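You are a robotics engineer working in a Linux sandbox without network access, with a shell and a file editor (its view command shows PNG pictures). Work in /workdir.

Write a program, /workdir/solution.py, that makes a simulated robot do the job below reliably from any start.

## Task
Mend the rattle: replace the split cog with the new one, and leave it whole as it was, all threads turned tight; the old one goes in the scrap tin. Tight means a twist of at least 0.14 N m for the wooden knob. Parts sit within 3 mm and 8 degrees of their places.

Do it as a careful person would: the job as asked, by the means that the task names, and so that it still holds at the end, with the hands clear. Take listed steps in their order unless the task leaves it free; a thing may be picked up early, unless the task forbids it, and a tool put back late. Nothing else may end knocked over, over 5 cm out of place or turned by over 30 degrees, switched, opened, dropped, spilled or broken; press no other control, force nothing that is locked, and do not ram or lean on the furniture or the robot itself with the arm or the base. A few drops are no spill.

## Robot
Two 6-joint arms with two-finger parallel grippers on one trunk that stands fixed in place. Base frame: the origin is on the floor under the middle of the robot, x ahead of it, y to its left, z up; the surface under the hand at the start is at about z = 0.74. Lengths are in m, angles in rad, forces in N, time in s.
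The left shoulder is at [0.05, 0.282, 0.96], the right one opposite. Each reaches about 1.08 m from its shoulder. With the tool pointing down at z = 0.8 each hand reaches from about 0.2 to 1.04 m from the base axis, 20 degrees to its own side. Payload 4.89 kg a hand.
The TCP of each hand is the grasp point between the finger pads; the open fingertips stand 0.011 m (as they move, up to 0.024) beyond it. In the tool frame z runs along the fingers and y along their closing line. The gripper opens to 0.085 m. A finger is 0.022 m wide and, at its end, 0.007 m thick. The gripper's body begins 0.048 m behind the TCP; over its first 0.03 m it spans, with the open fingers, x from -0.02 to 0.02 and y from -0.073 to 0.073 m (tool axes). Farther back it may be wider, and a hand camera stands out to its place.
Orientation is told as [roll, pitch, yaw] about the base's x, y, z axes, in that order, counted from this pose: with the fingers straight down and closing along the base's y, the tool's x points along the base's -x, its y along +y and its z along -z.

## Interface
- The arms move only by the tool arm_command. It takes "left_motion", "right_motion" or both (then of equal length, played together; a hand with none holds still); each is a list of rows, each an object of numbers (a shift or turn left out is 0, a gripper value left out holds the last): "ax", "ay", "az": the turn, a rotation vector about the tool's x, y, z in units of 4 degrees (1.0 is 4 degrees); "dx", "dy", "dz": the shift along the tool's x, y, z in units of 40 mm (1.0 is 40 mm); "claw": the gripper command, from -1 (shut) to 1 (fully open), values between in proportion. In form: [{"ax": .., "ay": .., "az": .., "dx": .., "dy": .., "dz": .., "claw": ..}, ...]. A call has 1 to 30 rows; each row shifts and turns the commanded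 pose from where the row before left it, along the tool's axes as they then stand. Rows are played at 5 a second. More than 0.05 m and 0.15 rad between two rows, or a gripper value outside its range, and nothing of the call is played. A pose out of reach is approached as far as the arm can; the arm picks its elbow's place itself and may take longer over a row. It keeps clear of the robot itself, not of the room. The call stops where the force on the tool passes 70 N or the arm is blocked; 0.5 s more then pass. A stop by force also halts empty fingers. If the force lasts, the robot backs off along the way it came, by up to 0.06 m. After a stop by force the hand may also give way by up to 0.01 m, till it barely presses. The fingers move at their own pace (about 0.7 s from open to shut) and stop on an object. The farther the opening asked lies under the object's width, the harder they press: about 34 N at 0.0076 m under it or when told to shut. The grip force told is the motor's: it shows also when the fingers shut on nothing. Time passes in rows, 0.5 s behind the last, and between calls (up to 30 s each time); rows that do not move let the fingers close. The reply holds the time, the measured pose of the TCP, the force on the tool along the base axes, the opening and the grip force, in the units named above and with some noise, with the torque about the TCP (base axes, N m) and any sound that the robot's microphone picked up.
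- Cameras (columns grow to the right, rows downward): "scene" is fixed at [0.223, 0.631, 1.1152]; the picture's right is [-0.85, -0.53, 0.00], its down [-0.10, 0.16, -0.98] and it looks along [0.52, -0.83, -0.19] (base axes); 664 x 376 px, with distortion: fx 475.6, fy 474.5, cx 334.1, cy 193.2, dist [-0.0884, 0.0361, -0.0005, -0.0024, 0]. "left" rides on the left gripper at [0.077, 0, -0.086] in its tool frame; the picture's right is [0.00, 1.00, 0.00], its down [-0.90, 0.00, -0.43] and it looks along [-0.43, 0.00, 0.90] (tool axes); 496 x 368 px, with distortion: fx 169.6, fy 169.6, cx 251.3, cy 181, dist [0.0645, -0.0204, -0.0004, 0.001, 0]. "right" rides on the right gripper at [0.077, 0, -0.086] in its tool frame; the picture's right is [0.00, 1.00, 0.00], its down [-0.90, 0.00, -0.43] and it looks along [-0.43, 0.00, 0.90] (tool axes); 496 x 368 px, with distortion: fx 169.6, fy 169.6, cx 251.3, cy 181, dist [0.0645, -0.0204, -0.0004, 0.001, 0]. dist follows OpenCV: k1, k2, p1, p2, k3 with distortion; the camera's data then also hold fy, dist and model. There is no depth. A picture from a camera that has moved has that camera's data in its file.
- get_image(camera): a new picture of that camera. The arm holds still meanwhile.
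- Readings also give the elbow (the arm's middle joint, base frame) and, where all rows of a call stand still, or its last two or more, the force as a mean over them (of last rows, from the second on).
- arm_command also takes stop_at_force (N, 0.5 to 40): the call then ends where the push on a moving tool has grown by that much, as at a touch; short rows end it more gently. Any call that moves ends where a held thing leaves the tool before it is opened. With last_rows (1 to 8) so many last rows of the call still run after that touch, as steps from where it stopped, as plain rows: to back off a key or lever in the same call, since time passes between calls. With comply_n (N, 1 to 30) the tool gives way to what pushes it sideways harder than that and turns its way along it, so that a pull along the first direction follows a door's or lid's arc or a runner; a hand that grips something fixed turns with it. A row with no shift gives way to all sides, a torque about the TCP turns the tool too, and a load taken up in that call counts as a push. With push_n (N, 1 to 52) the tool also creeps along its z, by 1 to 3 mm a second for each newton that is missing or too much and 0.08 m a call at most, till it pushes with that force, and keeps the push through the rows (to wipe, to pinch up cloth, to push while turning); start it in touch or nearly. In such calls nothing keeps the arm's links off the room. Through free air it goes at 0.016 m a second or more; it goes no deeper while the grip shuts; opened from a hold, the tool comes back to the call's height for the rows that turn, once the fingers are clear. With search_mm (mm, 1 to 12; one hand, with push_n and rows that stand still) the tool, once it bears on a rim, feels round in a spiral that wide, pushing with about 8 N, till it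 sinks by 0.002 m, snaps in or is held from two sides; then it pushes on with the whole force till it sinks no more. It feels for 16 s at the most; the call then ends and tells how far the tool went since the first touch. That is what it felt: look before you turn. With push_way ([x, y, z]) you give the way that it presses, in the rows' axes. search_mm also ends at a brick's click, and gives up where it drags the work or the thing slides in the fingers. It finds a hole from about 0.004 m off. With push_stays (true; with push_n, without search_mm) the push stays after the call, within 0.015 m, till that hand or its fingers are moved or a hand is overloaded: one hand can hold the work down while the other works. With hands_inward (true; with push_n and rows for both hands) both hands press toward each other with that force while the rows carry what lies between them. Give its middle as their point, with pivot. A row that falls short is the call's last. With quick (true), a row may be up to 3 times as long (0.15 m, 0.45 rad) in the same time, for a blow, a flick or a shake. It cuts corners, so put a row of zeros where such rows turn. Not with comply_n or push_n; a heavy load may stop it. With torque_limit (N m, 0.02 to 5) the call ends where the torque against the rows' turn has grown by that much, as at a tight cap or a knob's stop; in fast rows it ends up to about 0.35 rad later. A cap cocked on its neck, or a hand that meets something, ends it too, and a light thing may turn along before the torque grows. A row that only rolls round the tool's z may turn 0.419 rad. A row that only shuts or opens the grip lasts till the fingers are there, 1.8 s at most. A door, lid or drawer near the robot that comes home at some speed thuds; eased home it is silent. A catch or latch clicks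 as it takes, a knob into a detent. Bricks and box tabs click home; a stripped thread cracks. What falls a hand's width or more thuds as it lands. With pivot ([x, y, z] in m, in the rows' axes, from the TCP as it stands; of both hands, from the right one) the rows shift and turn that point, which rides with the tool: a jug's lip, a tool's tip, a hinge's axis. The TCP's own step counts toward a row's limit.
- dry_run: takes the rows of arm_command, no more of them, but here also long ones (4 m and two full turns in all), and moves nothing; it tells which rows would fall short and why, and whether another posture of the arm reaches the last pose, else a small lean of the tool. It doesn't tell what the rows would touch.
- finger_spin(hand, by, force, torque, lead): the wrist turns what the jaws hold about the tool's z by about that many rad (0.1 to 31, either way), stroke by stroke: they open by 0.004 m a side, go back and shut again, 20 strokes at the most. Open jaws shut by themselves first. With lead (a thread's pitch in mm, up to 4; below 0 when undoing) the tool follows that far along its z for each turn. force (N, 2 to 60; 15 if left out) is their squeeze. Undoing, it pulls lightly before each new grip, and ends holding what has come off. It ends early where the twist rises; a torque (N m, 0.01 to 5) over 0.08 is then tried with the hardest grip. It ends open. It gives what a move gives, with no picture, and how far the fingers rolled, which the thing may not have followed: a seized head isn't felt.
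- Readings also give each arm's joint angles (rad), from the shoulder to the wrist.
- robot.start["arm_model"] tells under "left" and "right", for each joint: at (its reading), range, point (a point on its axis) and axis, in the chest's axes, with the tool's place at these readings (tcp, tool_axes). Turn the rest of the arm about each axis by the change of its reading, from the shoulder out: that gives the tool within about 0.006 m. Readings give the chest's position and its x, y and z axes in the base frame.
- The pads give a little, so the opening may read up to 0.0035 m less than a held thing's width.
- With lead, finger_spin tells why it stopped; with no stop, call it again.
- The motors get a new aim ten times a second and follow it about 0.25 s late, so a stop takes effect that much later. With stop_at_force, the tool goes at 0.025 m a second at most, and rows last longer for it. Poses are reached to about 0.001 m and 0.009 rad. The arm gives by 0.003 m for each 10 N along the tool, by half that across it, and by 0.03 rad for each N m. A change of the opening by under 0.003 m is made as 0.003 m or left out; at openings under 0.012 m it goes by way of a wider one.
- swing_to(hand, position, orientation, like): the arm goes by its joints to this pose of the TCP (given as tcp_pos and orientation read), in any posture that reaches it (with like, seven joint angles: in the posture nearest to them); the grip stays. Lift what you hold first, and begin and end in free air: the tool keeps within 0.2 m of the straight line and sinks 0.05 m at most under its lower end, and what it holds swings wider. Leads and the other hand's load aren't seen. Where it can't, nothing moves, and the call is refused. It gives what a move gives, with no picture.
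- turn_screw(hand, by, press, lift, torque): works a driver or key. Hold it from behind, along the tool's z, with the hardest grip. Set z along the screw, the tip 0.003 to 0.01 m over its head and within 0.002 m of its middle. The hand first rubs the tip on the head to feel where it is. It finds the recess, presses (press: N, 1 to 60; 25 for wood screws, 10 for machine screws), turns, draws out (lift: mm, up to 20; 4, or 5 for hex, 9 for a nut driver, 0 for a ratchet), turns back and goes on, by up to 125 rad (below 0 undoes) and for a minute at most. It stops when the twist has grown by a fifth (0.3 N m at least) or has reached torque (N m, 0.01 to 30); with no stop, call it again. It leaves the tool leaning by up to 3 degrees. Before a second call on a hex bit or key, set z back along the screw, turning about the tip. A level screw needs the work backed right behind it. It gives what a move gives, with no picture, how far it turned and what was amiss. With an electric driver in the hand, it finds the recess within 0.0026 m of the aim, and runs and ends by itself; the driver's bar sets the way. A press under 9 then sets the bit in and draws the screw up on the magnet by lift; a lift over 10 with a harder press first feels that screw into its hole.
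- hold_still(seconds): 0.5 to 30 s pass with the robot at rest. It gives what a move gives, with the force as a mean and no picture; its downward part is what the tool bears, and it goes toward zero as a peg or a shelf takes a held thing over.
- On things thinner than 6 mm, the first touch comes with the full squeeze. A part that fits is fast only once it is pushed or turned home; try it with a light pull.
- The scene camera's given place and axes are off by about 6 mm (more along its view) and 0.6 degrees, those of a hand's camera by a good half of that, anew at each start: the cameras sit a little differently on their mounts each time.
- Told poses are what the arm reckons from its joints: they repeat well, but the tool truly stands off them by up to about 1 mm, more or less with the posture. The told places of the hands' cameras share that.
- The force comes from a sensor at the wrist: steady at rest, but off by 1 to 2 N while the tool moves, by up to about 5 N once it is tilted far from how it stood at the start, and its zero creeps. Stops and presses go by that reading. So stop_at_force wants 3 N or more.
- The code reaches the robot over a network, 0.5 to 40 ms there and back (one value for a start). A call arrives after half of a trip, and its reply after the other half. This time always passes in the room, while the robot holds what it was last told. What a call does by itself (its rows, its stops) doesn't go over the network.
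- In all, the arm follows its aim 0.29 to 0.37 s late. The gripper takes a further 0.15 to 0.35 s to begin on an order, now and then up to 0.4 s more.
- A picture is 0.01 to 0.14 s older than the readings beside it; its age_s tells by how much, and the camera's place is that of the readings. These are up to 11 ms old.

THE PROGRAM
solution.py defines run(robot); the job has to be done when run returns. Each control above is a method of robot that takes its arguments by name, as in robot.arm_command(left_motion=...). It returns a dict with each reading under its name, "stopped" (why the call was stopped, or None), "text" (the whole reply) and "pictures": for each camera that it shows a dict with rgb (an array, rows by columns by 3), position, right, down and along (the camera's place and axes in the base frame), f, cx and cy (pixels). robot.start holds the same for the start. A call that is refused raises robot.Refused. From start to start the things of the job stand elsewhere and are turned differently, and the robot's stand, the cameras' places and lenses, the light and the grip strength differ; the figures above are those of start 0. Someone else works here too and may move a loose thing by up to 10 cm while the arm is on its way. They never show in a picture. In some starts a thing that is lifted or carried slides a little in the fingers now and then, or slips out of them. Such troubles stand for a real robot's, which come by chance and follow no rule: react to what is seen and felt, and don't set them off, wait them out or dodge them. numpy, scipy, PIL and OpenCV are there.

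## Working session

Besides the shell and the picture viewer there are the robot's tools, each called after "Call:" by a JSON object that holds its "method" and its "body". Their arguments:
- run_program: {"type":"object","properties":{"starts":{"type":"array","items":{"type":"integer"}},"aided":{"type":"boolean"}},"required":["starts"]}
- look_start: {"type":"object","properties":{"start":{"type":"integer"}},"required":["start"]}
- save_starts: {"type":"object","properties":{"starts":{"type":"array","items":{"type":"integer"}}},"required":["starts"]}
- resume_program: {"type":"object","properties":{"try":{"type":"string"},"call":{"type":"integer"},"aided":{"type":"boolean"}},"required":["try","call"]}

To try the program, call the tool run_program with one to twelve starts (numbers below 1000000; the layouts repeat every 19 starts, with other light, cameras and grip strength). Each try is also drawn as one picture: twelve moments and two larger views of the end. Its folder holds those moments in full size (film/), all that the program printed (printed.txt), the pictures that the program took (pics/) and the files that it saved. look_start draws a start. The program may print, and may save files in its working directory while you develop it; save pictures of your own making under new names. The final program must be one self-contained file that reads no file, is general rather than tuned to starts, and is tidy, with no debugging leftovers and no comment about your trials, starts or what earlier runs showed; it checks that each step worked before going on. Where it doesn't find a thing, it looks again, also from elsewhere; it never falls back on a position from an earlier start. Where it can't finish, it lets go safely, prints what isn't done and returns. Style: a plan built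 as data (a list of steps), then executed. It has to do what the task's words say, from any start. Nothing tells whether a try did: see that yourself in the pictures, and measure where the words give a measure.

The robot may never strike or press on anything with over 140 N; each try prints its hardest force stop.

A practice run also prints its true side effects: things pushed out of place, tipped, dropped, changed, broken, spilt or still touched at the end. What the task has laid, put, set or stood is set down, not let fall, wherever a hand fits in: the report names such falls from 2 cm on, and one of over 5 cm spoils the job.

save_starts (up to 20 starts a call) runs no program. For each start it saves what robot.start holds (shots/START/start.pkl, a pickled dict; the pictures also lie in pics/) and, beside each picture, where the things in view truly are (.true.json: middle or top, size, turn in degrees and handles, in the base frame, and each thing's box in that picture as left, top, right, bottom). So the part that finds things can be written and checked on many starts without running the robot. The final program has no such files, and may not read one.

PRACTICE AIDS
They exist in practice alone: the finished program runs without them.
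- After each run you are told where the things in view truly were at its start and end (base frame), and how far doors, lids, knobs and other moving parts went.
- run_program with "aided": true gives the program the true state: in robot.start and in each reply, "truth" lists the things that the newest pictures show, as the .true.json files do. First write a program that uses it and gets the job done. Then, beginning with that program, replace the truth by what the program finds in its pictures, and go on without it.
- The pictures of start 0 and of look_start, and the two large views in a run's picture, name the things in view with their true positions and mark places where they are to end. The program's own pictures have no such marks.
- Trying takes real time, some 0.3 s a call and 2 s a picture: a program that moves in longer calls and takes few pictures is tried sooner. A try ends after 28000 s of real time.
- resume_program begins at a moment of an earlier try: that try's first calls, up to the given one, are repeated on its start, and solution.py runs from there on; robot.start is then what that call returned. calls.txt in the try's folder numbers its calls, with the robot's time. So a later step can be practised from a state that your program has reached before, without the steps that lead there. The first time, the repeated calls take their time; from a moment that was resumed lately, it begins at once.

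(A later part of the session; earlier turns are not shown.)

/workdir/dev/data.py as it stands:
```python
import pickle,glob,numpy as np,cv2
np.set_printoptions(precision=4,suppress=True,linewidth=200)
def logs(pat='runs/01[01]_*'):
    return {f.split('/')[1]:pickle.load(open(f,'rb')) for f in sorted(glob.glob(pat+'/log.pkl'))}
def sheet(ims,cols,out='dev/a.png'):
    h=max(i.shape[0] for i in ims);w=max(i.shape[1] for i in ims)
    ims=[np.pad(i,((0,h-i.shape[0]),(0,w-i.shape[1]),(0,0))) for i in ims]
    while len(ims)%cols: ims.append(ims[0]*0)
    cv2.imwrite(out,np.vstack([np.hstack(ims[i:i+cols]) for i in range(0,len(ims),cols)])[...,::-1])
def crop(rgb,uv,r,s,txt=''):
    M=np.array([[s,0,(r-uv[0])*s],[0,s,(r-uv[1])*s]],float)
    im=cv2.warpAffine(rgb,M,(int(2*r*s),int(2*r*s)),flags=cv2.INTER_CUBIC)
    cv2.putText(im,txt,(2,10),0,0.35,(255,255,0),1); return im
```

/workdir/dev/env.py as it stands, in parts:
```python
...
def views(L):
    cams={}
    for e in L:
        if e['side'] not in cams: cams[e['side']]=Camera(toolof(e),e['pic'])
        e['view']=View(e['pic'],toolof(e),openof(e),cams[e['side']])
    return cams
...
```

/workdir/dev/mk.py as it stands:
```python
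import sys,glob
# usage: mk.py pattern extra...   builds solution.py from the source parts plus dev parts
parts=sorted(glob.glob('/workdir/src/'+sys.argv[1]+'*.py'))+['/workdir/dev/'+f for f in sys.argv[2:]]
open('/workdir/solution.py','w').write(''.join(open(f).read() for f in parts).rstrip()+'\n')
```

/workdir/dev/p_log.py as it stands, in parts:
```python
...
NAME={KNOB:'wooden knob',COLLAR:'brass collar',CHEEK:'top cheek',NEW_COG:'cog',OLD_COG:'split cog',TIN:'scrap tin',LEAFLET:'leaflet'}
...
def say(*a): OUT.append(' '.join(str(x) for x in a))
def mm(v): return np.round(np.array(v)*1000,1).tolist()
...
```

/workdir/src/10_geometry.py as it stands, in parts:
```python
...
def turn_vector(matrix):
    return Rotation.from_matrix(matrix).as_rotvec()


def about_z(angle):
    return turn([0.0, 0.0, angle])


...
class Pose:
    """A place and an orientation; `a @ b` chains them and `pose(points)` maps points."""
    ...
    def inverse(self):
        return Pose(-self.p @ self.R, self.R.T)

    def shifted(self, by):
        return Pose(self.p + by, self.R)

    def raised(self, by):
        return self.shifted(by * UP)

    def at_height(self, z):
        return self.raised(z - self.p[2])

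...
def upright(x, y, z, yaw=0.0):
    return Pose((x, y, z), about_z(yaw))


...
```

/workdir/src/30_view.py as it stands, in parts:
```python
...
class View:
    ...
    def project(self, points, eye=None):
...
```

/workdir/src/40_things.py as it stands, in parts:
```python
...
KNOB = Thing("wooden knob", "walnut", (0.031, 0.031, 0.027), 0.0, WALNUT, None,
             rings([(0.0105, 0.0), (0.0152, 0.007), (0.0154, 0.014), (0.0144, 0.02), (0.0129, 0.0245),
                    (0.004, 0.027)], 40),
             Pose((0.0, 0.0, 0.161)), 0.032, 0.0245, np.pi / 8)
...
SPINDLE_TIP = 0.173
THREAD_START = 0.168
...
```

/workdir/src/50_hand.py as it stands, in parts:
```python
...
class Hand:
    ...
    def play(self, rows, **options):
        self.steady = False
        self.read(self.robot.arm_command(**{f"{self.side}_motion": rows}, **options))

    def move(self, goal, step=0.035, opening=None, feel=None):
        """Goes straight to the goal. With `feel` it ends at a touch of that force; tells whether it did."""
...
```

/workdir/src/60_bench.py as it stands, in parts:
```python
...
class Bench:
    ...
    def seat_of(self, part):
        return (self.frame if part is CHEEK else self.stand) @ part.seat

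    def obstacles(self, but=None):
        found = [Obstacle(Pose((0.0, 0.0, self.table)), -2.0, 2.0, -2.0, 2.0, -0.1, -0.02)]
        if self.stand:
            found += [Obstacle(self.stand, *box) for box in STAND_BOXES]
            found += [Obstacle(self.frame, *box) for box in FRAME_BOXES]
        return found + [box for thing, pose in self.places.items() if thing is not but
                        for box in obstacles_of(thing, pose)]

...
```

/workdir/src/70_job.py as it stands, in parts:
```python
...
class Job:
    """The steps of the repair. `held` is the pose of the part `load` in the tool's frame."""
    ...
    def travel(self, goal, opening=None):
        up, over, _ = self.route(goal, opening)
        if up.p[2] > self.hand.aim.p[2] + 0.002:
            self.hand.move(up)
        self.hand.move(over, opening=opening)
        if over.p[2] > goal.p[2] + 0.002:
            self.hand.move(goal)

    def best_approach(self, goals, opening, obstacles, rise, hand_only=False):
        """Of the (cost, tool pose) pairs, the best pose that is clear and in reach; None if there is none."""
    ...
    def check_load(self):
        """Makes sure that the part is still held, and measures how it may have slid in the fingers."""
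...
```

Call:
{"method": "run_program", "body": {"starts": [60,61,62,63,64,65], "aided": true}}

```text
start 60: the program ran to its end; ended at 388 s after 116 calls; force stops 0; side effects: none; picture: runs/016_start60/film.png
truly, at the start (base frame, m): rattle frame middle [0.6, 0.039, 0.864], turned -90.0 degrees; rattle tongue middle [0.6, 0.018, 0.863], turned -90.0 degrees; cog middle [0.524, -0.143, 0.753], turned -71.0 degrees; top cheek middle [0.6, 0.039, 0.884], turned -90.0 degrees; brass collar middle [0.6, 0.095, 0.893], turned -90.0 degrees; wooden knob middle [0.6, 0.095, 0.914], turned -90.0 degrees; split cog middle [0.6, 0.095, 0.864], turned -90.0 degrees; scrap tin top [0.58, -0.29, 0.744], turned -90.0 degrees; rattle handle middle [0.6, 0.095, 0.831], turned -90.0 degrees; scrap tin middle [0.58, -0.29, 0.754], turned -90.0 degrees
truly, at the end (base frame, m): rattle frame middle [0.6, 0.039, 0.864], turned -90.0 degrees; rattle tongue middle [0.6, 0.018, 0.863], turned -90.0 degrees; cog middle [0.524, -0.143, 0.753], turned -71.0 degrees; top cheek middle [0.6, 0.039, 0.884], turned -91.0 degrees; brass collar middle [0.6, 0.095, 0.893], turned -90.0 degrees; wooden knob middle [0.601, 0.179, 0.753], turned 38.0 degrees; split cog middle [0.6, 0.095, 0.864], turned -90.0 degrees; scrap tin top [0.58, -0.29, 0.744], turned -90.0 degrees; rattle handle middle [0.6, 0.095, 0.831], turned -89.0 degrees
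Could not gather: the part slipped out of the fingers.
Not done: gather

start 61: the program ran to its end; ended at 576 s after 233 calls; force stops 0; side effects: rattle old cog was dropped, not set down; picture: runs/016_start61/film.png
truly, at the start (base frame, m): rattle frame middle [0.6, 0.089, 0.864], turned -90.0 degrees; cog middle [0.506, 0.028, 0.753], turned -16.0 degrees; top cheek middle [0.6, 0.089, 0.884], turned -90.0 degrees; brass collar middle [0.6, 0.145, 0.893], turned -90.0 degrees; wooden knob middle [0.6, 0.145, 0.914], turned -90.0 degrees; split cog middle [0.6, 0.145, 0.864], turned -90.0 degrees; scrap tin top [0.607, -0.112, 0.744], turned -19.0 degrees; scrap tin middle [0.607, -0.112, 0.754], turned -19.0 degrees; rattle handle middle [0.6, 0.145, 0.831], turned -90.0 degrees
truly, at the end (base frame, m): rattle frame middle [0.6, 0.09, 0.864], turned -90.0 degrees; rattle tongue middle [0.599, 0.069, 0.863], turned -90.0 degrees; cog middle [0.495, 0.084, 0.753], turned -24.0 degrees; top cheek middle [0.511, 0.238, 0.752], turned -101.0 degrees; wooden knob middle [0.541, 0.172, 0.753], turned 108.0 degrees; split cog middle [0.5, 0.161, 0.765], turned -73.0 degrees; scrap tin top [0.607, -0.112, 0.744], turned -19.0 degrees; rattle handle middle [0.6, 0.145, 0.831], turned -90.0 degrees
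Could not gather: the part slipped out of the fingers.
Not done: gather

start 62: the program ran to its end; ended at 612 s after 256 calls; force stops 0; side effects: rattle knob on the floor; rattle old cog was dropped, not set down; picture: runs/016_start62/film.png
truly, at the start (base frame, m): rattle frame middle [0.6, 0.089, 0.864], turned -90.0 degrees; rattle tongue middle [0.6, 0.068, 0.863], turned -90.0 degrees; cog middle [0.646, -0.09, 0.753], turned -118.0 degrees; top cheek middle [0.6, 0.089, 0.884], turned -90.0 degrees; brass collar middle [0.6, 0.145, 0.893], turned -90.0 degrees; wooden knob middle [0.6, 0.145, 0.914], turned -90.0 degrees; split cog middle [0.6, 0.145, 0.864], turned -90.0 degrees; scrap tin top [0.464, -0.155, 0.744], turned 70.0 degrees; rattle handle middle [0.6, 0.145, 0.831], turned -90.0 degrees; scrap tin middle [0.464, -0.155, 0.754], turned 70.0 degrees; leaflet middle [0.836, -0.025, 0.873], turned -87.0 degrees
truly, at the end (base frame, m): rattle frame middle [0.6, 0.089, 0.864], turned -90.0 degrees; rattle tongue middle [0.601, 0.068, 0.863], turned -92.0 degrees; cog middle [0.503, 0.135, 0.753], turned -117.0 degrees; top cheek middle [0.7, 0.187, 0.745], turned -116.0 degrees; brass collar middle [0.594, 0.187, 0.754], turned 8.0 degrees; wooden knob middle [0.176, 0.885, 0.016], turned 80.0 degrees; split cog middle [0.509, 0.028, 0.753], turned -25.0 degrees; scrap tin top [0.464, -0.155, 0.744], turned 70.0 degrees; rattle handle middle [0.6, 0.145, 0.831], turned -89.0 degrees; scrap tin middle [0.464, -0.155, 0.754], turned 70.0 degrees; leaflet middle [0.837, -0.025, 0.873], turned -87.0 degrees
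The rattle is mended.

start 63: the program ran to its end; ended at 641 s after 261 calls; force stops 0; side effects: none; picture: runs/016_start63/film.png
truly, at the start (base frame, m): rattle frame middle [0.6, 0.089, 0.864], turned -90.0 degrees; cog middle [0.674, -0.056, 0.753], turned 76.0 degrees; top cheek middle [0.6, 0.089, 0.884], turned -90.0 degrees; brass collar middle [0.6, 0.145, 0.893], turned -90.0 degrees; wooden knob middle [0.6, 0.145, 0.914], turned -90.0 degrees; split cog middle [0.6, 0.145, 0.864], turned -90.0 degrees; scrap tin top [0.53, -0.148, 0.744], turned 24.0 degrees; scrap tin middle [0.53, -0.148, 0.754], turned 24.0 degrees; rattle handle middle [0.6, 0.145, 0.831], turned -90.0 degrees; leaflet middle [0.875, 0.209, 0.873], turned -80.0 degrees
truly, at the end (base frame, m): rattle frame middle [0.6, 0.089, 0.864], turned -90.0 degrees; rattle tongue middle [0.6, 0.068, 0.863], turned -90.0 degrees; cog middle [0.521, 0.176, 0.761], turned -95.0 degrees; top cheek middle [0.5, 0.251, 0.745], turned -114.0 degrees; brass collar middle [0.538, 0.186, 0.745], turned -91.0 degrees; wooden knob middle [0.598, 0.24, 0.753], turned 52.0 degrees; split cog middle [0.482, 0.254, 0.764], turned -96.0 degrees; scrap tin top [0.53, -0.148, 0.744], turned 24.0 degrees; rattle handle middle [0.6, 0.145, 0.831], turned -89.0 degrees; scrap tin middle [0.53, -0.148, 0.754], turned 24.0 degrees; leaflet middle [0.875, 0.209, 0.873], turned -80.0 degrees
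The rattle is mended.

start 64: the program ran to its end; ended at 646 s after 264 calls; force stops 0; side effects: rattle old cog was dropped, not set down; picture: runs/016_start64/film.png
truly, at the start (base frame, m): rattle frame middle [0.6, 0.139, 0.864], turned -90.0 degrees; rattle tongue middle [0.6, 0.118, 0.863], turned -90.0 degrees; cog middle [0.711, -0.043, 0.753], turned -127.0 degrees; top cheek middle [0.6, 0.139, 0.884], turned -90.0 degrees; brass collar middle [0.6, 0.195, 0.893], turned -90.0 degrees; wooden knob middle [0.6, 0.195, 0.914], turned -90.0 degrees; split cog middle [0.6, 0.195, 0.864], turned -90.0 degrees; scrap tin top [0.58, -0.19, 0.744], turned -90.0 degrees; rattle handle middle [0.6, 0.195, 0.831], turned -90.0 degrees; scrap tin middle [0.58, -0.19, 0.754], turned -90.0 degrees
truly, at the end (base frame, m): rattle frame middle [0.6, 0.139, 0.864], turned -90.0 degrees; rattle tongue middle [0.602, 0.118, 0.863], turned -92.0 degrees; cog middle [0.438, 0.026, 0.753], turned -9.0 degrees; top cheek middle [0.531, 0.203, 0.762], turned -90.0 degrees; brass collar middle [0.532, 0.354, 0.745], turned -89.0 degrees; wooden knob middle [0.531, 0.269, 0.754], turned 15.0 degrees; split cog middle [0.495, 0.109, 0.76], turned 180.0 degrees; scrap tin top [0.58, -0.19, 0.744], turned -90.0 degrees; rattle handle middle [0.6, 0.195, 0.831], turned -88.0 degrees; scrap tin middle [0.58, -0.19, 0.754], turned -90.0 degrees
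The rattle is mended.

start 65: the program ran to its end; ended at 601 s after 252 calls; force stops 0; side effects: rattle old cog was dropped, not set down; picture: runs/016_start65/film.png
truly, at the start (base frame, m): rattle frame middle [0.6, 0.139, 0.864], turned -90.0 degrees; rattle tongue middle [0.6, 0.118, 0.863], turned -90.0 degrees; cog middle [0.632, -0.042, 0.753], turned 174.0 degrees; top cheek middle [0.6, 0.139, 0.884], turned -90.0 degrees; brass collar middle [0.6, 0.195, 0.893], turned -90.0 degrees; wooden knob middle [0.6, 0.195, 0.914], turned -90.0 degrees; split cog middle [0.6, 0.195, 0.864], turned -90.0 degrees; scrap tin top [0.502, -0.151, 0.744], turned -169.0 degrees; rattle handle middle [0.6, 0.195, 0.831], turned -90.0 degrees; leaflet middle [0.828, 0.219, 0.873], turned -84.0 degrees; scrap tin middle [0.502, -0.151, 0.754], turned -169.0 degrees
truly, at the end (base frame, m): rattle frame middle [0.6, 0.139, 0.864], turned -90.0 degrees; rattle tongue middle [0.6, 0.117, 0.863], turned -90.0 degrees; cog middle [0.599, 0.202, 0.917], turned 177.0 degrees; top cheek middle [0.528, 0.18, 0.745], turned -87.0 degrees; brass collar middle [0.469, 0.327, 0.745], turned -92.0 degrees; wooden knob middle [0.485, 0.271, 0.756], turned 54.0 degrees; split cog middle [0.453, 0.205, 0.753], turned -109.0 degrees; scrap tin top [0.502, -0.151, 0.744], turned -169.0 degrees; rattle handle middle [0.6, 0.195, 0.831], turned -88.0 degrees; leaflet middle [0.828, 0.219, 0.873], turned -84.0 degrees; scrap tin middle [0.502, -0.151, 0.754], turned -169.0 degrees
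The rattle is mended.
```

```bash
cd /workdir; grep -h "DROP\|LOST\|stuck\|!!\|^end" runs/016*/trace.txt
```

```text
DROP wooden knob over spindle from spindle [-0.1, 0.1, 181.8] tilt 0 yaw 39.0 foot [0.908, 0.935]
DROP wooden knob moving 0.054 from spindle [0.9, 84.1, 12.8] tilt 0 yaw 38.0 foot [0.74, 0.767]
!! Could not gather: the part slipped out of the fingers.
!! Not done: gather
end 116 387.7 cpu 8
DROP wooden knob over spindle from spindle [0.1, 0.7, 182.2] tilt 0 yaw 51.0 foot [0.908, 0.935]
DROP wooden knob moving 0.002 from spindle [-57.9, 27.7, 13.2] tilt 180 yaw 115.0 foot [0.74, 0.767]
DROP brass collar lower 0.096 from spindle [-62.9, 151.7, 5.2] tilt 0 yaw -108.0 foot [0.74, 0.75]
DROP top cheek lower 0.102 from spindle [-88.9, 93.7, 12.2] tilt 4 yaw -101.0 foot [0.74, 0.764]
DROP split cog moving 0.084 from spindle [-99.9, 16.7, 25.2] tilt 4 yaw -73.0 foot [0.749, 0.78]
!! Could not gather: the part slipped out of the fingers.
!! Not done: gather
end 233 576.3 cpu 12
DROP wooden knob moving 0.001 from spindle [-424.1, 739.8, -724.4] tilt 90 yaw 80.0 foot [-0.003, 0.035]
DROP brass collar moving 0.025 from spindle [-6.1, 41.8, 13.6] tilt 90 yaw 8.0 foot [0.737, 0.77]
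DROP top cheek moving 0.056 from spindle [99.9, 41.8, 4.6] tilt 0 yaw -116.0 foot [0.74, 0.751]
DROP split cog moving 0.041 from spindle [-91.1, -117.2, 12.6] tilt 180 yaw -25.0 foot [0.74, 0.766]
DROP new cog moving 0.068 from spindle [-97.1, -10.2, 12.6] tilt 0 yaw -117.0 foot [0.74, 0.766]
!! The rattle is mended.
end 256 611.9 cpu 27
DROP wooden knob moving 0.052 from spindle [-2.3, 94.9, 12.6] tilt 0 yaw 52.0 foot [0.74, 0.767]
DROP brass collar moving 0.065 from spindle [-63.3, 40.9, 4.6] tilt 0 yaw -91.0 foot [0.74, 0.75]
DROP top cheek over spindle from spindle [-0.3, -56.1, 143.6] tilt 1 yaw -90.0 foot [0.877, 0.891]
DROP top cheek lower 0.081 from spindle [-100.3, 105.9, 4.6] tilt 180 yaw -114.0 foot [0.74, 0.751]
DROP split cog lower 0.092 from spindle [-118.3, 108.9, 23.6] tilt 0 yaw -96.0 foot [0.751, 0.777]
DROP new cog moving 0.098 from spindle [-79.3, 30.9, 20.6] tilt 159 yaw -95.0 foot [0.737, 0.786]
!! The rattle is mended.
end 261 640.7 cpu 12
DROP wooden knob moving 0.062 from spindle [-68.8, 75.1, 12.6] tilt 180 yaw 15.0 foot [0.74, 0.767]
DROP brass collar lower 0.031 from spindle [-67.8, 159.1, 4.6] tilt 0 yaw -89.0 foot [0.74, 0.75]
DROP top cheek over spindle from spindle [0.2, -55.9, 143.6] tilt 1 yaw -90.0 foot [0.877, 0.891]
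DROP top cheek moving 0.079 from spindle [-68.8, 8.1, 21.6] tilt 11 yaw -90.0 foot [0.74, 0.783]
DROP split cog moving 0.033 from spindle [-103.8, -83.9, 19.6] tilt 161 yaw 177.0 foot [0.737, 0.784]
DROP new cog lower 0.071 from spindle [-161.8, -168.9, 12.6] tilt 180 yaw -9.0 foot [0.74, 0.766]
!! The rattle is mended.
end 264 645.6 cpu 12
DROP wooden knob moving 0.057 from spindle [-109.9, 74.0, 16.1] tilt 90 yaw 60.0 foot [0.734, 0.778]
DROP brass collar moving 0.019 from spindle [-9.9, 27.0, 153.1] tilt 1 yaw -90.0 foot [0.888, 0.898]
DROP brass collar lower 0.022 from spindle [-130.9, 132.0, 5.1] tilt 0 yaw -92.0 foot [0.74, 0.75]
DROP top cheek moving 0.048 from spindle [-71.9, -15.0, 5.1] tilt 180 yaw -87.0 foot [0.74, 0.751]
DROP split cog moving 0.026 from spindle [-146.9, 10.0, 13.1] tilt 180 yaw -109.0 foot [0.74, 0.766]
DROP new cog over spindle from spindle [-0.9, 7.0, 177.1] tilt 35 yaw 177.0 foot [0.891, 0.944]
!! The rattle is mended.
end 252 600.5 cpu 13
```

```bash
cd /workdir; cat > dev/t_fall.py <<'E'
from env import *
import sys
name=sys.argv[1]; ims=[]
for k,L in logs(sys.argv[2] if len(sys.argv)>2 else 'runs/016*').items():
    views(L)
    for e in L:
        if e['tag'].startswith('close '+name):
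            n='cog' if name=='new cog' else name
            t=e['all'][n]; uv=e['view'].project(np.array(t['centre']))
            r=int(sys.argv[3]) if len(sys.argv)>3 else 30
            ims.append(crop(e['pic']['rgb'],uv,r,105/r,'%s t%d y%d'%(k[-2:],t['tilt'],t['yaw'])))
sheet(ims,6)
E
python dev/t_fall.py 'wooden knob'
```

```text
(no output)
```

View /workdir/dev/a.png

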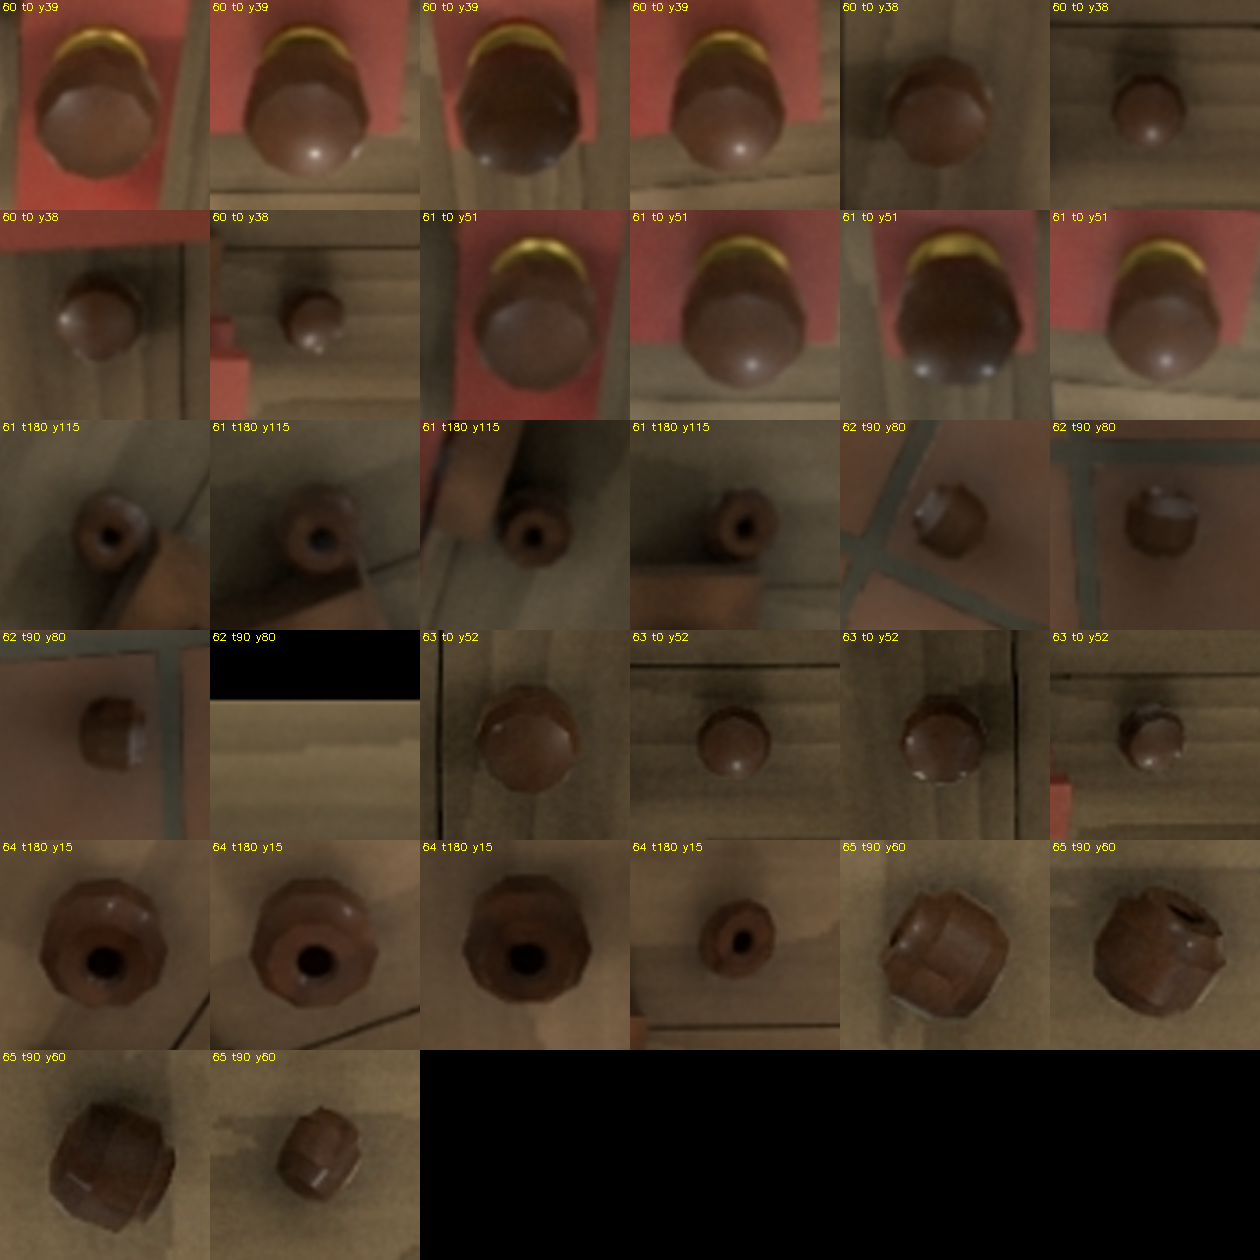

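```bash
cd /workdir; cat > dev/p_seat.py <<'E'

# ======== development only: capture range of the seats
_seat=Job.seat
def seat_test(self,part):
    hand,bench=self.hand,self.bench
    if STATE.get('tested')!=part.name:
        STATE['tested']=part.name
        rng=np.random.default_rng(STATE['n']+int(bench.stand.p[0]*1e5))
        home = bench.seat_of(part)
        home = upright(*home.p[:2], bench.table + THREAD_START if part is KNOB else home.p[2], home.yaw)
        rise = bench.table + SPINDLE_TIP + 0.012 - home.p[2]
        ways = [home @ Pose(R=about_z(way)) for way in np.arange(0.0, 6.28, part.period or np.pi / 8)]
        goal = self.best_approach([(0.0, way @ self.held.inverse()) for way in ways], part.width + 0.013, bench.obstacles(), rise, hand_only=True)
        home = goal @ self.held
        self.travel(goal.raised(rise))
        for off in (0.001,0.0017,0.0025,0.004):
            self.check_load()
            a=rng.uniform(0,6.28); d=off*np.array([np.cos(a),np.sin(a),0])
            goal=(home@self.held.inverse()).shifted(d)
            hand.move(goal.raised(rise)); t=TR[NAME[part]]
            hand.move(goal.raised(-0.005), step=0.003, feel=5)
            gap=hand.pose.p[2]-goal.p[2]
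            say('TEST',part.name,'off',mm(d),'gap',mm(gap),'moved',mm(hand.pose.p-goal.p)[:2],'F',hand.force)
            if gap>0.003:
                t0=STATE['t']; hand.play([{}]*3,push_n=8,search_mm=6); hand.aim=hand.pose
                say('TEST    searched: gap',mm(hand.pose.p[2]-goal.p[2]),'moved',mm(hand.pose.p-goal.p)[:2],'turn',mm(turn_vector(hand.pose.R@goal.R.T)),'dt',round(STATE['t']-t0,1))
            hand.move(hand.aim.at_height(goal.p[2]+rise),step=0.005,feel=20)
            hand.move(goal.raised(rise))
    return _seat(self,part)
Job.seat=seat_test
E
python dev/mk.py '' p_log.py p_seat.py
```

```text
(no output)
```

Call:
{"method": "run_program", "body": {"starts": [66,67], "aided": true}}

```text
start 66: the program ran to its end; ended at 827 s after 265 calls; force stops 0; side effects: none; picture: runs/017_start66/film.png
truly, at the start (base frame, m): rattle frame middle [0.75, 0.139, 0.864], turned -90.0 degrees; cog middle [0.871, 0.173, 0.753], turned -36.0 degrees; top cheek middle [0.75, 0.139, 0.884], turned -90.0 degrees; brass collar middle [0.75, 0.195, 0.893], turned -90.0 degrees; wooden knob middle [0.75, 0.195, 0.914], turned -90.0 degrees; split cog middle [0.75, 0.195, 0.864], turned -90.0 degrees; scrap tin top [0.73, -0.19, 0.744], turned -90.0 degrees; scrap tin middle [0.73, -0.19, 0.754], turned -90.0 degrees; rattle handle middle [0.75, 0.195, 0.831], turned -90.0 degrees
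truly, at the end (base frame, m): rattle frame middle [0.753, 0.139, 0.864], turned -87.0 degrees; rattle tongue middle [0.753, 0.118, 0.863], turned -86.0 degrees; cog middle [0.75, 0.195, 0.864], turned -179.0 degrees; top cheek middle [0.752, 0.139, 0.884], turned -87.0 degrees; brass collar middle [0.75, 0.195, 0.893], turned -89.0 degrees; wooden knob middle [0.75, 0.195, 0.914], turned -81.0 degrees; split cog middle [0.731, -0.19, 0.757], turned 0.0 degrees; scrap tin top [0.73, -0.19, 0.744], turned -90.0 degrees; rattle handle middle [0.75, 0.195, 0.831], turned -88.0 degrees
the part slipped out of the fingers; looking for the new cog
The rattle is mended.

start 67: the program ran to its end; ended at 619 s after 208 calls; force stops 0; side effects: none; picture: runs/017_start67/film.png
truly, at the start (base frame, m): rattle frame middle [0.65, 0.139, 0.864], turned -90.0 degrees; rattle tongue middle [0.65, 0.118, 0.863], turned -90.0 degrees; cog middle [0.571, -0.032, 0.753], turned 176.0 degrees; top cheek middle [0.65, 0.139, 0.884], turned -90.0 degrees; brass collar middle [0.65, 0.195, 0.893], turned -90.0 degrees; wooden knob middle [0.65, 0.195, 0.914], turned -90.0 degrees; split cog middle [0.65, 0.195, 0.864], turned -90.0 degrees; scrap tin top [0.63, -0.19, 0.744], turned -90.0 degrees; rattle handle middle [0.65, 0.195, 0.831], turned -90.0 degrees; scrap tin middle [0.63, -0.19, 0.754], turned -90.0 degrees; leaflet middle [0.858, 0.036, 0.873], turned -108.0 degrees
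truly, at the end (base frame, m): rattle frame middle [0.651, 0.139, 0.864], turned -89.0 degrees; rattle tongue middle [0.651, 0.118, 0.863], turned -89.0 degrees; cog middle [0.65, 0.195, 0.864], turned -90.0 degrees; top cheek middle [0.6, 0.486, 0.745], turned 0.0 degrees; brass collar middle [0.58, 0.385, 0.745], turned -90.0 degrees; wooden knob middle [0.601, 0.305, 0.753], turned -106.0 degrees; split cog middle [0.628, -0.188, 0.757], turned 0.0 degrees; scrap tin top [0.63, -0.19, 0.744], turned -90.0 degrees; rattle handle middle [0.65, 0.195, 0.831], turned -90.0 degrees
Could not fit the top cheek: the top cheek would not go where it should.
Not done: fit the top cheek; fit the collar; set the knob on its thread; turn the knob tight; take the hand away
```

```bash
cd /workdir; for s in 66 67; do sed -n '/== fit the new/,$p' runs/017_start$s/trace.txt | grep -v "stop_at_force\|spot\|grasp" | cut -c1-330 | sed 's/arm_command.*F/F/'; done
```

```text
== fit the new cog  #90 t=361.8
   still new cog True shift [0.5, 0.6, 0.0] ('err', [-0.2, 0.3, -0.1]) pic 10
    #101 F [0.5, 0.8, -0.3] w 0.0228 ['stopped in row 5 (left hand): the held thing left the tool; the commanded pose is now the measured one']
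!! the part slipped out of the fingers; looking for the new cog
   still new cog True shift [0.4, 0.8, 0.0] ('err', [0.7, 0.7, -0.1]) pic 12
   load new cog slid [0.0, 0.2, -0.1] [0.0, 0.8, -0.7] ('err', [0.3, -0.2, -0.0], 'tilt', 0) pic 13
   still new cog True shift [0.0, 0.0, 0.0] ('err', [-0.2, 0.1, -0.1]) pic 14
== see how the frame stands  #125 t=418.1
   stand [749.8, 195.1, 739.9] -89.88 frame -89.78
== fit the top cheek  #128 t=423.1
   still top cheek True shift [0.4, -0.2, -0.0] ('err', [0.3, 0.3, -0.1]) pic 16
   load top cheek slid [-0.1, 0.2, -0.3] [0.0, 0.3, -0.3] ('err', [0.0, -0.2, 0.5], 'tilt', 0) pic 17
TEST top cheek off [-1.0, -0.2, 0.0] gap 0.4 moved [0.3, -0.3] F [-0.3  1.2  1. ]
   load top cheek slid [-0.0, 0.0, -0.1] [0.0, -3.2, -0.5] ('err', [-0.1, -0.3, 0.7], 'tilt', 0) pic 18
TEST top cheek off [-1.3, 1.1, 0.0] gap 0.9 moved [0.1, 0.3] F [-0.1  0.8  0.2]
   load top cheek slid [0.0, -0.1, -0.0] [-0.0, -1.8, 1.2] ('err', [0.5, -0.2, -0.1], 'tilt', 0) pic 19
TEST top cheek off [2.5, -0.4, 0.0] gap 9.0 moved [0.2, 0.2] F [-0.5  0.7 -1.3]
    #154 F [0.4, 1.6, 1.7] w 0.0479 ['the left tool went since the first touch: [-0.0023, -0.0003, -0.0053]', 'stopped in row 3 (left hand): it sank and bears again, or is held from two sides; the commanded pose is now the measured one']
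TEST    searched: gap -0.5 moved [-2.1, -0.3] turn [37.2, -2.9, -5.4] dt 5.3
   load top cheek slid [-0.1, 0.1, 0.4] [0.0, -4.6, -6.0] ('err', [1.0, 0.1, 4.5], 'tilt', 3) pic 20
TEST top cheek off [2.5, -3.1, 0.0] gap 35.2 moved [0.2, 0.1] F [-0.1  0.9 -0.9]
    #160 F [0.0, 1.6, 1.1] w 0.0479 ['the left tool went since the first touch: [-0.0004, -0.0002, -0.0119]', 'stopped in row 3 (left hand): it sank and bears again, or is held from two sides; the commanded pose is now the measured one']
TEST    searched: gap 20.6 moved [-0.1, 0.1] turn [75.6, 2.8, -1.1] dt 3.5
   load top cheek slid [0.0, 0.0, 0.0] [0.0, 0.0, 0.0] ('err', [0.3, 0.4, 8.8], 'tilt', 7) pic 21
   load top cheek slid [-0.0, -0.1, 0.7] [-0.0, 3.0, 1.0] ('err', [0.5, 0.6, 7.0], 'tilt', 6) pic 22
   still top cheek True shift [0.0, 0.0, 0.0] ('err', [-0.0, 0.1, 1.3]) pic 23
== fit the collar  #176 t=504.4
   still brass collar True shift [0.9, 0.2, -0.0] ('err', [0.5, 0.7, -0.1]) pic 24
   load brass collar slid [-0.0, 0.1, -0.2] [0.0, -0.5, -0.0] ('err', [0.9, -0.1, 0.4], 'tilt', 0) pic 25
TEST brass collar off [-0.1, 1.0, 0.0] gap 0.1 moved [0.4, -0.3] F [0.2 0.8 1.3]
   load brass collar slid [-0.0, 0.1, -0.0] [0.0, -0.4, 0.0] ('err', [0.8, -0.1, 0.6], 'tilt', 0) pic 26
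TEST brass collar off [-0.2, -1.7, 0.0] gap 0.5 moved [0.5, 0.3] F [0.3 1.9 1.1]
   load brass collar slid [0.0, 0.0, -0.1] [-0.0, -0.6, -0.0] ('err', [1.1, 0.5, 0.2], 'tilt', 0) pic 27
TEST brass collar off [-2.5, 0.4, 0.0] gap 0.5 moved [1.3, 0.2] F [0.5 0.6 1.3]
   load brass collar slid [0.0, 0.0, -0.0] [0.0, -0.8, -0.0] ('err', [0.2, 0.3, -0.3], 'tilt', 0) pic 28
TEST brass collar off [-1.5, 3.7, 0.0] gap 24.9 moved [-0.1, -0.1] F [0.  1.2 1.1]
    #207 F [0.3, 0.3, 5.9] w 0.0281 ['the left tool went since the first touch: [-0.006, 0.0012, 0.0002]']
TEST    searched: gap 24.7 moved [-6.0, 1.2] turn [-1.0, -9.3, -0.0] dt 17.3
   load brass collar slid [0.0, 0.0, -0.0] [0.0, -0.8, -0.0] ('err', [0.5, 0.1, -0.3], 'tilt', 0) pic 29
   still brass collar True shift [0.0, 0.0, 0.0] ('err', [-0.2, 0.1, 0.3]) pic 30
== set the knob on its thread  #219 t=582.6
   still wooden knob True shift [-0.6, 0.5, 0.0] ('err', [-0.3, 0.6, -0.1]) pic 31
   load wooden knob slid [-0.1, 0.0, -0.3] [0.0, 0.9, -0.0] ('err', [-0.1, 0.2, 0.3], 'tilt', 0) pic 32
TEST wooden knob off [0.7, 0.7, 0.0] gap 0.2 moved [-0.2, -0.3] F [-0.1  0.8  0.3]
   load wooden knob slid [-0.0, 0.1, -0.0] [0.0, 0.2, 0.0] ('err', [-0.1, 0.5, -0.0], 'tilt', 0) pic 33
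TEST wooden knob off [-1.7, 0.1, 0.0] gap 0.3 moved [0.7, 0.5] F [0.4 1.1 0.6]
   load wooden knob slid [-0.1, 0.1, -0.2] [0.0, 0.5, 0.0] ('err', [0.2, 0.3, -0.2], 'tilt', 1) pic 34
TEST wooden knob off [0.1, 2.5, 0.0] gap 0.4 moved [0.5, -0.3] F [0.5 0.1 1.1]
   load wooden knob slid [-0.0, 0.1, 0.0] [0.0, 0.0, 0.0] ('err', [-0.1, 0.5, -0.5], 'tilt', 0) pic 35
TEST wooden knob off [-3.8, -1.2, 0.0] gap 4.9 moved [-0.1, 0.4] F [0.1 1.2 0.8]
    #250 F [1.9, 4.4, 8.1] w 0.0317 ['the left tool went since the first touch: [-0.0003, -0.0048, -0.007]']
TEST    searched: gap -2.1 moved [-0.1, -4.3] turn [14.0, -6.4, -2.7] dt 17.2
   load wooden knob slid [-0.2, -0.0, -1.1] [-0.0, 2.4, -0.0] ('err', [-0.6, 0.4, -0.8], 'tilt', 2) pic 36
== turn the knob tight  #259 t=649.9
    #260 finger_spin {'hand': 'left', 'by': 31.0, 'lead': 1.25, 'force': 30, 'torque': 0.2} p [0.7502, 0.195, 0.9268] F [-0.4, 0.8, 0.1] w 0.0472 ['fingers rolled: 18.5', 'strokes: 7']
    #261 finger_spin {'hand': 'left', 'by': 31.0, 'lead': 1.25, 'force': 30, 'torque': 0.2} p [0.7507, 0.1945, 0.9242] F [0.4, 1.5, -0.2] w 0.0472 ['fingers rolled: 15.708', 'strokes: 6']
    #262 finger_spin {'hand': 'left', 'by': 31.0, 'lead': 1.25, 'force': 30, 'torque': 0.2} p [0.7507, 0.1946, 0.9233] F [0.0, 1.6, -0.7] w 0.0472 ['fingers rolled: 3.63', 'strokes: 4', 'stopped: the twist at the wrist rose to the torque asked for']
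== take the hand away  #263 t=822.9
!! The rattle is mended.
end 265 827.2 cpu 18
== fit the new cog  #86 t=369.7
   still new cog False shift [-57.0, -28.5, 0.0] ('err', [0.6, -0.8, 0.2]) pic 10
   still new cog True shift [-0.2, -0.5, 0.0] ('err', [0.4, -1.3, 0.2]) pic 11
   load new cog slid [-0.1, -0.3, -0.5] [-0.0, 1.8, -0.4] ('err', [0.6, 0.2, 0.2], 'tilt', 0) pic 12
TEST new cog off [0.9, -0.5, 0.0] gap 0.3 moved [-0.2, 0.3] F [0.3 0.3 1. ]
   load new cog slid [-0.0, -0.1, 0.0] [-0.0, 0.1, 1.4] ('err', [1.1, -0.4, 0.8], 'tilt', 0) pic 13
TEST new cog off [-0.9, 1.4, 0.0] gap 0.6 moved [0.1, 0.2] F [ 0.3 -0.2  0.9]
   load new cog slid [-0.0, -0.0, -0.0] [-0.0, 0.9, 1.2] ('err', [0.2, 0.4, 0.4], 'tilt', 0) pic 14
TEST new cog off [2.3, 0.9, 0.0] gap 0.7 moved [-0.9, -0.1] F [-0.7 -0.3  0.7]
   load new cog slid [-0.0, -0.0, 0.1] [-0.0, 0.3, 1.1] ('err', [0.3, -0.6, 0.9], 'tilt', 1) pic 15
TEST new cog off [1.7, 3.6, 0.0] gap 24.9 moved [0.1, -0.4] F [ 0.3 -0.1 -0.6]
    #120 F [-3.9, 4.0, 9.3] w 0.0497 ['the left tool went since the first touch: [0.0027, -0.0042, 0.0001]']
TEST    searched: gap 1.0 moved [2.4, -4.6] turn [3.9, 1.0, -12.3] dt 18.8
   load new cog slid [-0.0, 0.0, -0.1] [-0.0, 0.3, 1.1] ('err', [0.4, 0.3, 0.5], 'tilt', 0) pic 16
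   still new cog True shift [0.0, 0.0, 0.0] ('err', [0.4, 0.8, 0.2]) pic 17
== see how the frame stands  #132 t=472.1
   stand [650.4, 194.8, 740.2] -90.38 frame -88.02
== fit the top cheek  #135 t=477.2
   still top cheek True shift [-0.1, -0.5, -0.0] ('err', [0.7, -0.8, 0.2]) pic 19
   load top cheek slid [0.1, -0.4, -0.1] [-0.0, -1.8, -1.9] ('err', [0.2, 0.3, 0.2], 'tilt', 0) pic 20
TEST top cheek off [-0.4, 0.9, 0.0] gap 0.7 moved [0.3, -0.3] F [-0.2  0.2  1.1]
   load top cheek slid [0.1, -0.1, -0.0] [-0.0, -1.2, 1.7] ('err', [-0.9, -0.4, 0.1], 'tilt', 0) pic 21
TEST top cheek off [1.4, -1.0, 0.0] gap 7.0 moved [0.2, 0.2] F [-0.9  0.  -0.5]
    #155 F [1.3, -2.0, 6.3] w 0.048 ['the left tool went since the first touch: [-0.0062, 0.0007, 0.0001]']
TEST    searched: gap 0.3 moved [-5.9, 1.1] turn [4.2, -9.9, -6.6] dt 17.7
   load top cheek slid [-0.1, -0.1, 0.3] [-0.0, -3.2, 4.3] ('err', [0.0, -0.4, 2.6], 'tilt', 1) pic 22
TEST top cheek off [-1.9, -1.6, 0.0] gap 7.7 moved [-0.1, 0.5] F [ 0.  -0.5 -0.8]
    #161 F [0.1, 0.9, 0.6] w 0.048 ['the left tool went since the first touch: [-0.0021, -0.0004, -0.0067]', 'stopped in row 3 (left hand): it sank and bears again, or is held from two sides; the commanded pose is now the measured one']
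TEST    searched: gap -0.8 moved [-2.0, 0.3] turn [21.9, -5.3, -19.0] dt 6.2
   load top cheek slid [-0.0, 0.1, 0.4] [0.0, -4.0, 2.2] ('err', [-0.1, -0.6, 3.2], 'tilt', 3) pic 23
TEST top cheek off [0.3, 4.0, 0.0] gap 34.8 moved [0.4, -0.3] F [-0.7 -0.2 -0.3]
    #167 F [-0.2, -0.8, 1.1] w 0.048 ['the left tool went since the first touch: [-0.0008, -0.0001, -0.0118]', 'stopped in row 3 (left hand): it sank and bears again, or is held from two sides; the commanded pose is now the measured one']
TEST    searched: gap 22.2 moved [-0.3, -0.3] turn [97.7, 1.0, -1.3] dt 3.7
   load top cheek slid [0.0, 0.0, 0.4] [0.0, 1.3, -0.1] ('err', [-0.5, 0.3, 5.9], 'tilt', 6) pic 24
   load top cheek slid [0.0, -0.1, 0.3] [-0.0, 1.3, 0.5] ('err', [-0.6, 0.6, 5.8], 'tilt', 6) pic 25
   load top cheek slid [0.0, -0.5, -0.4] [-0.0, 3.0, -9.8] ('err', [-0.7, -0.2, 4.9], 'tilt', 5) pic 26
   load top cheek slid [-0.0, -0.2, -0.2] [-0.0, 2.7, -6.9] ('err', [-0.9, -0.1, 4.6], 'tilt', 4) pic 27
   load top cheek slid [0.1, -0.0, -0.1] [0.0, 0.1, 0.3] ('err', [-1.0, -0.1, 4.4], 'tilt', 4) pic 28
!! Could not fit the top cheek: the top cheek would not go where it should.
!! Not done: fit the top cheek; fit the collar; set the knob on its thread; turn the knob tight; take the hand away
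end 208 619.3 cpu 12
```

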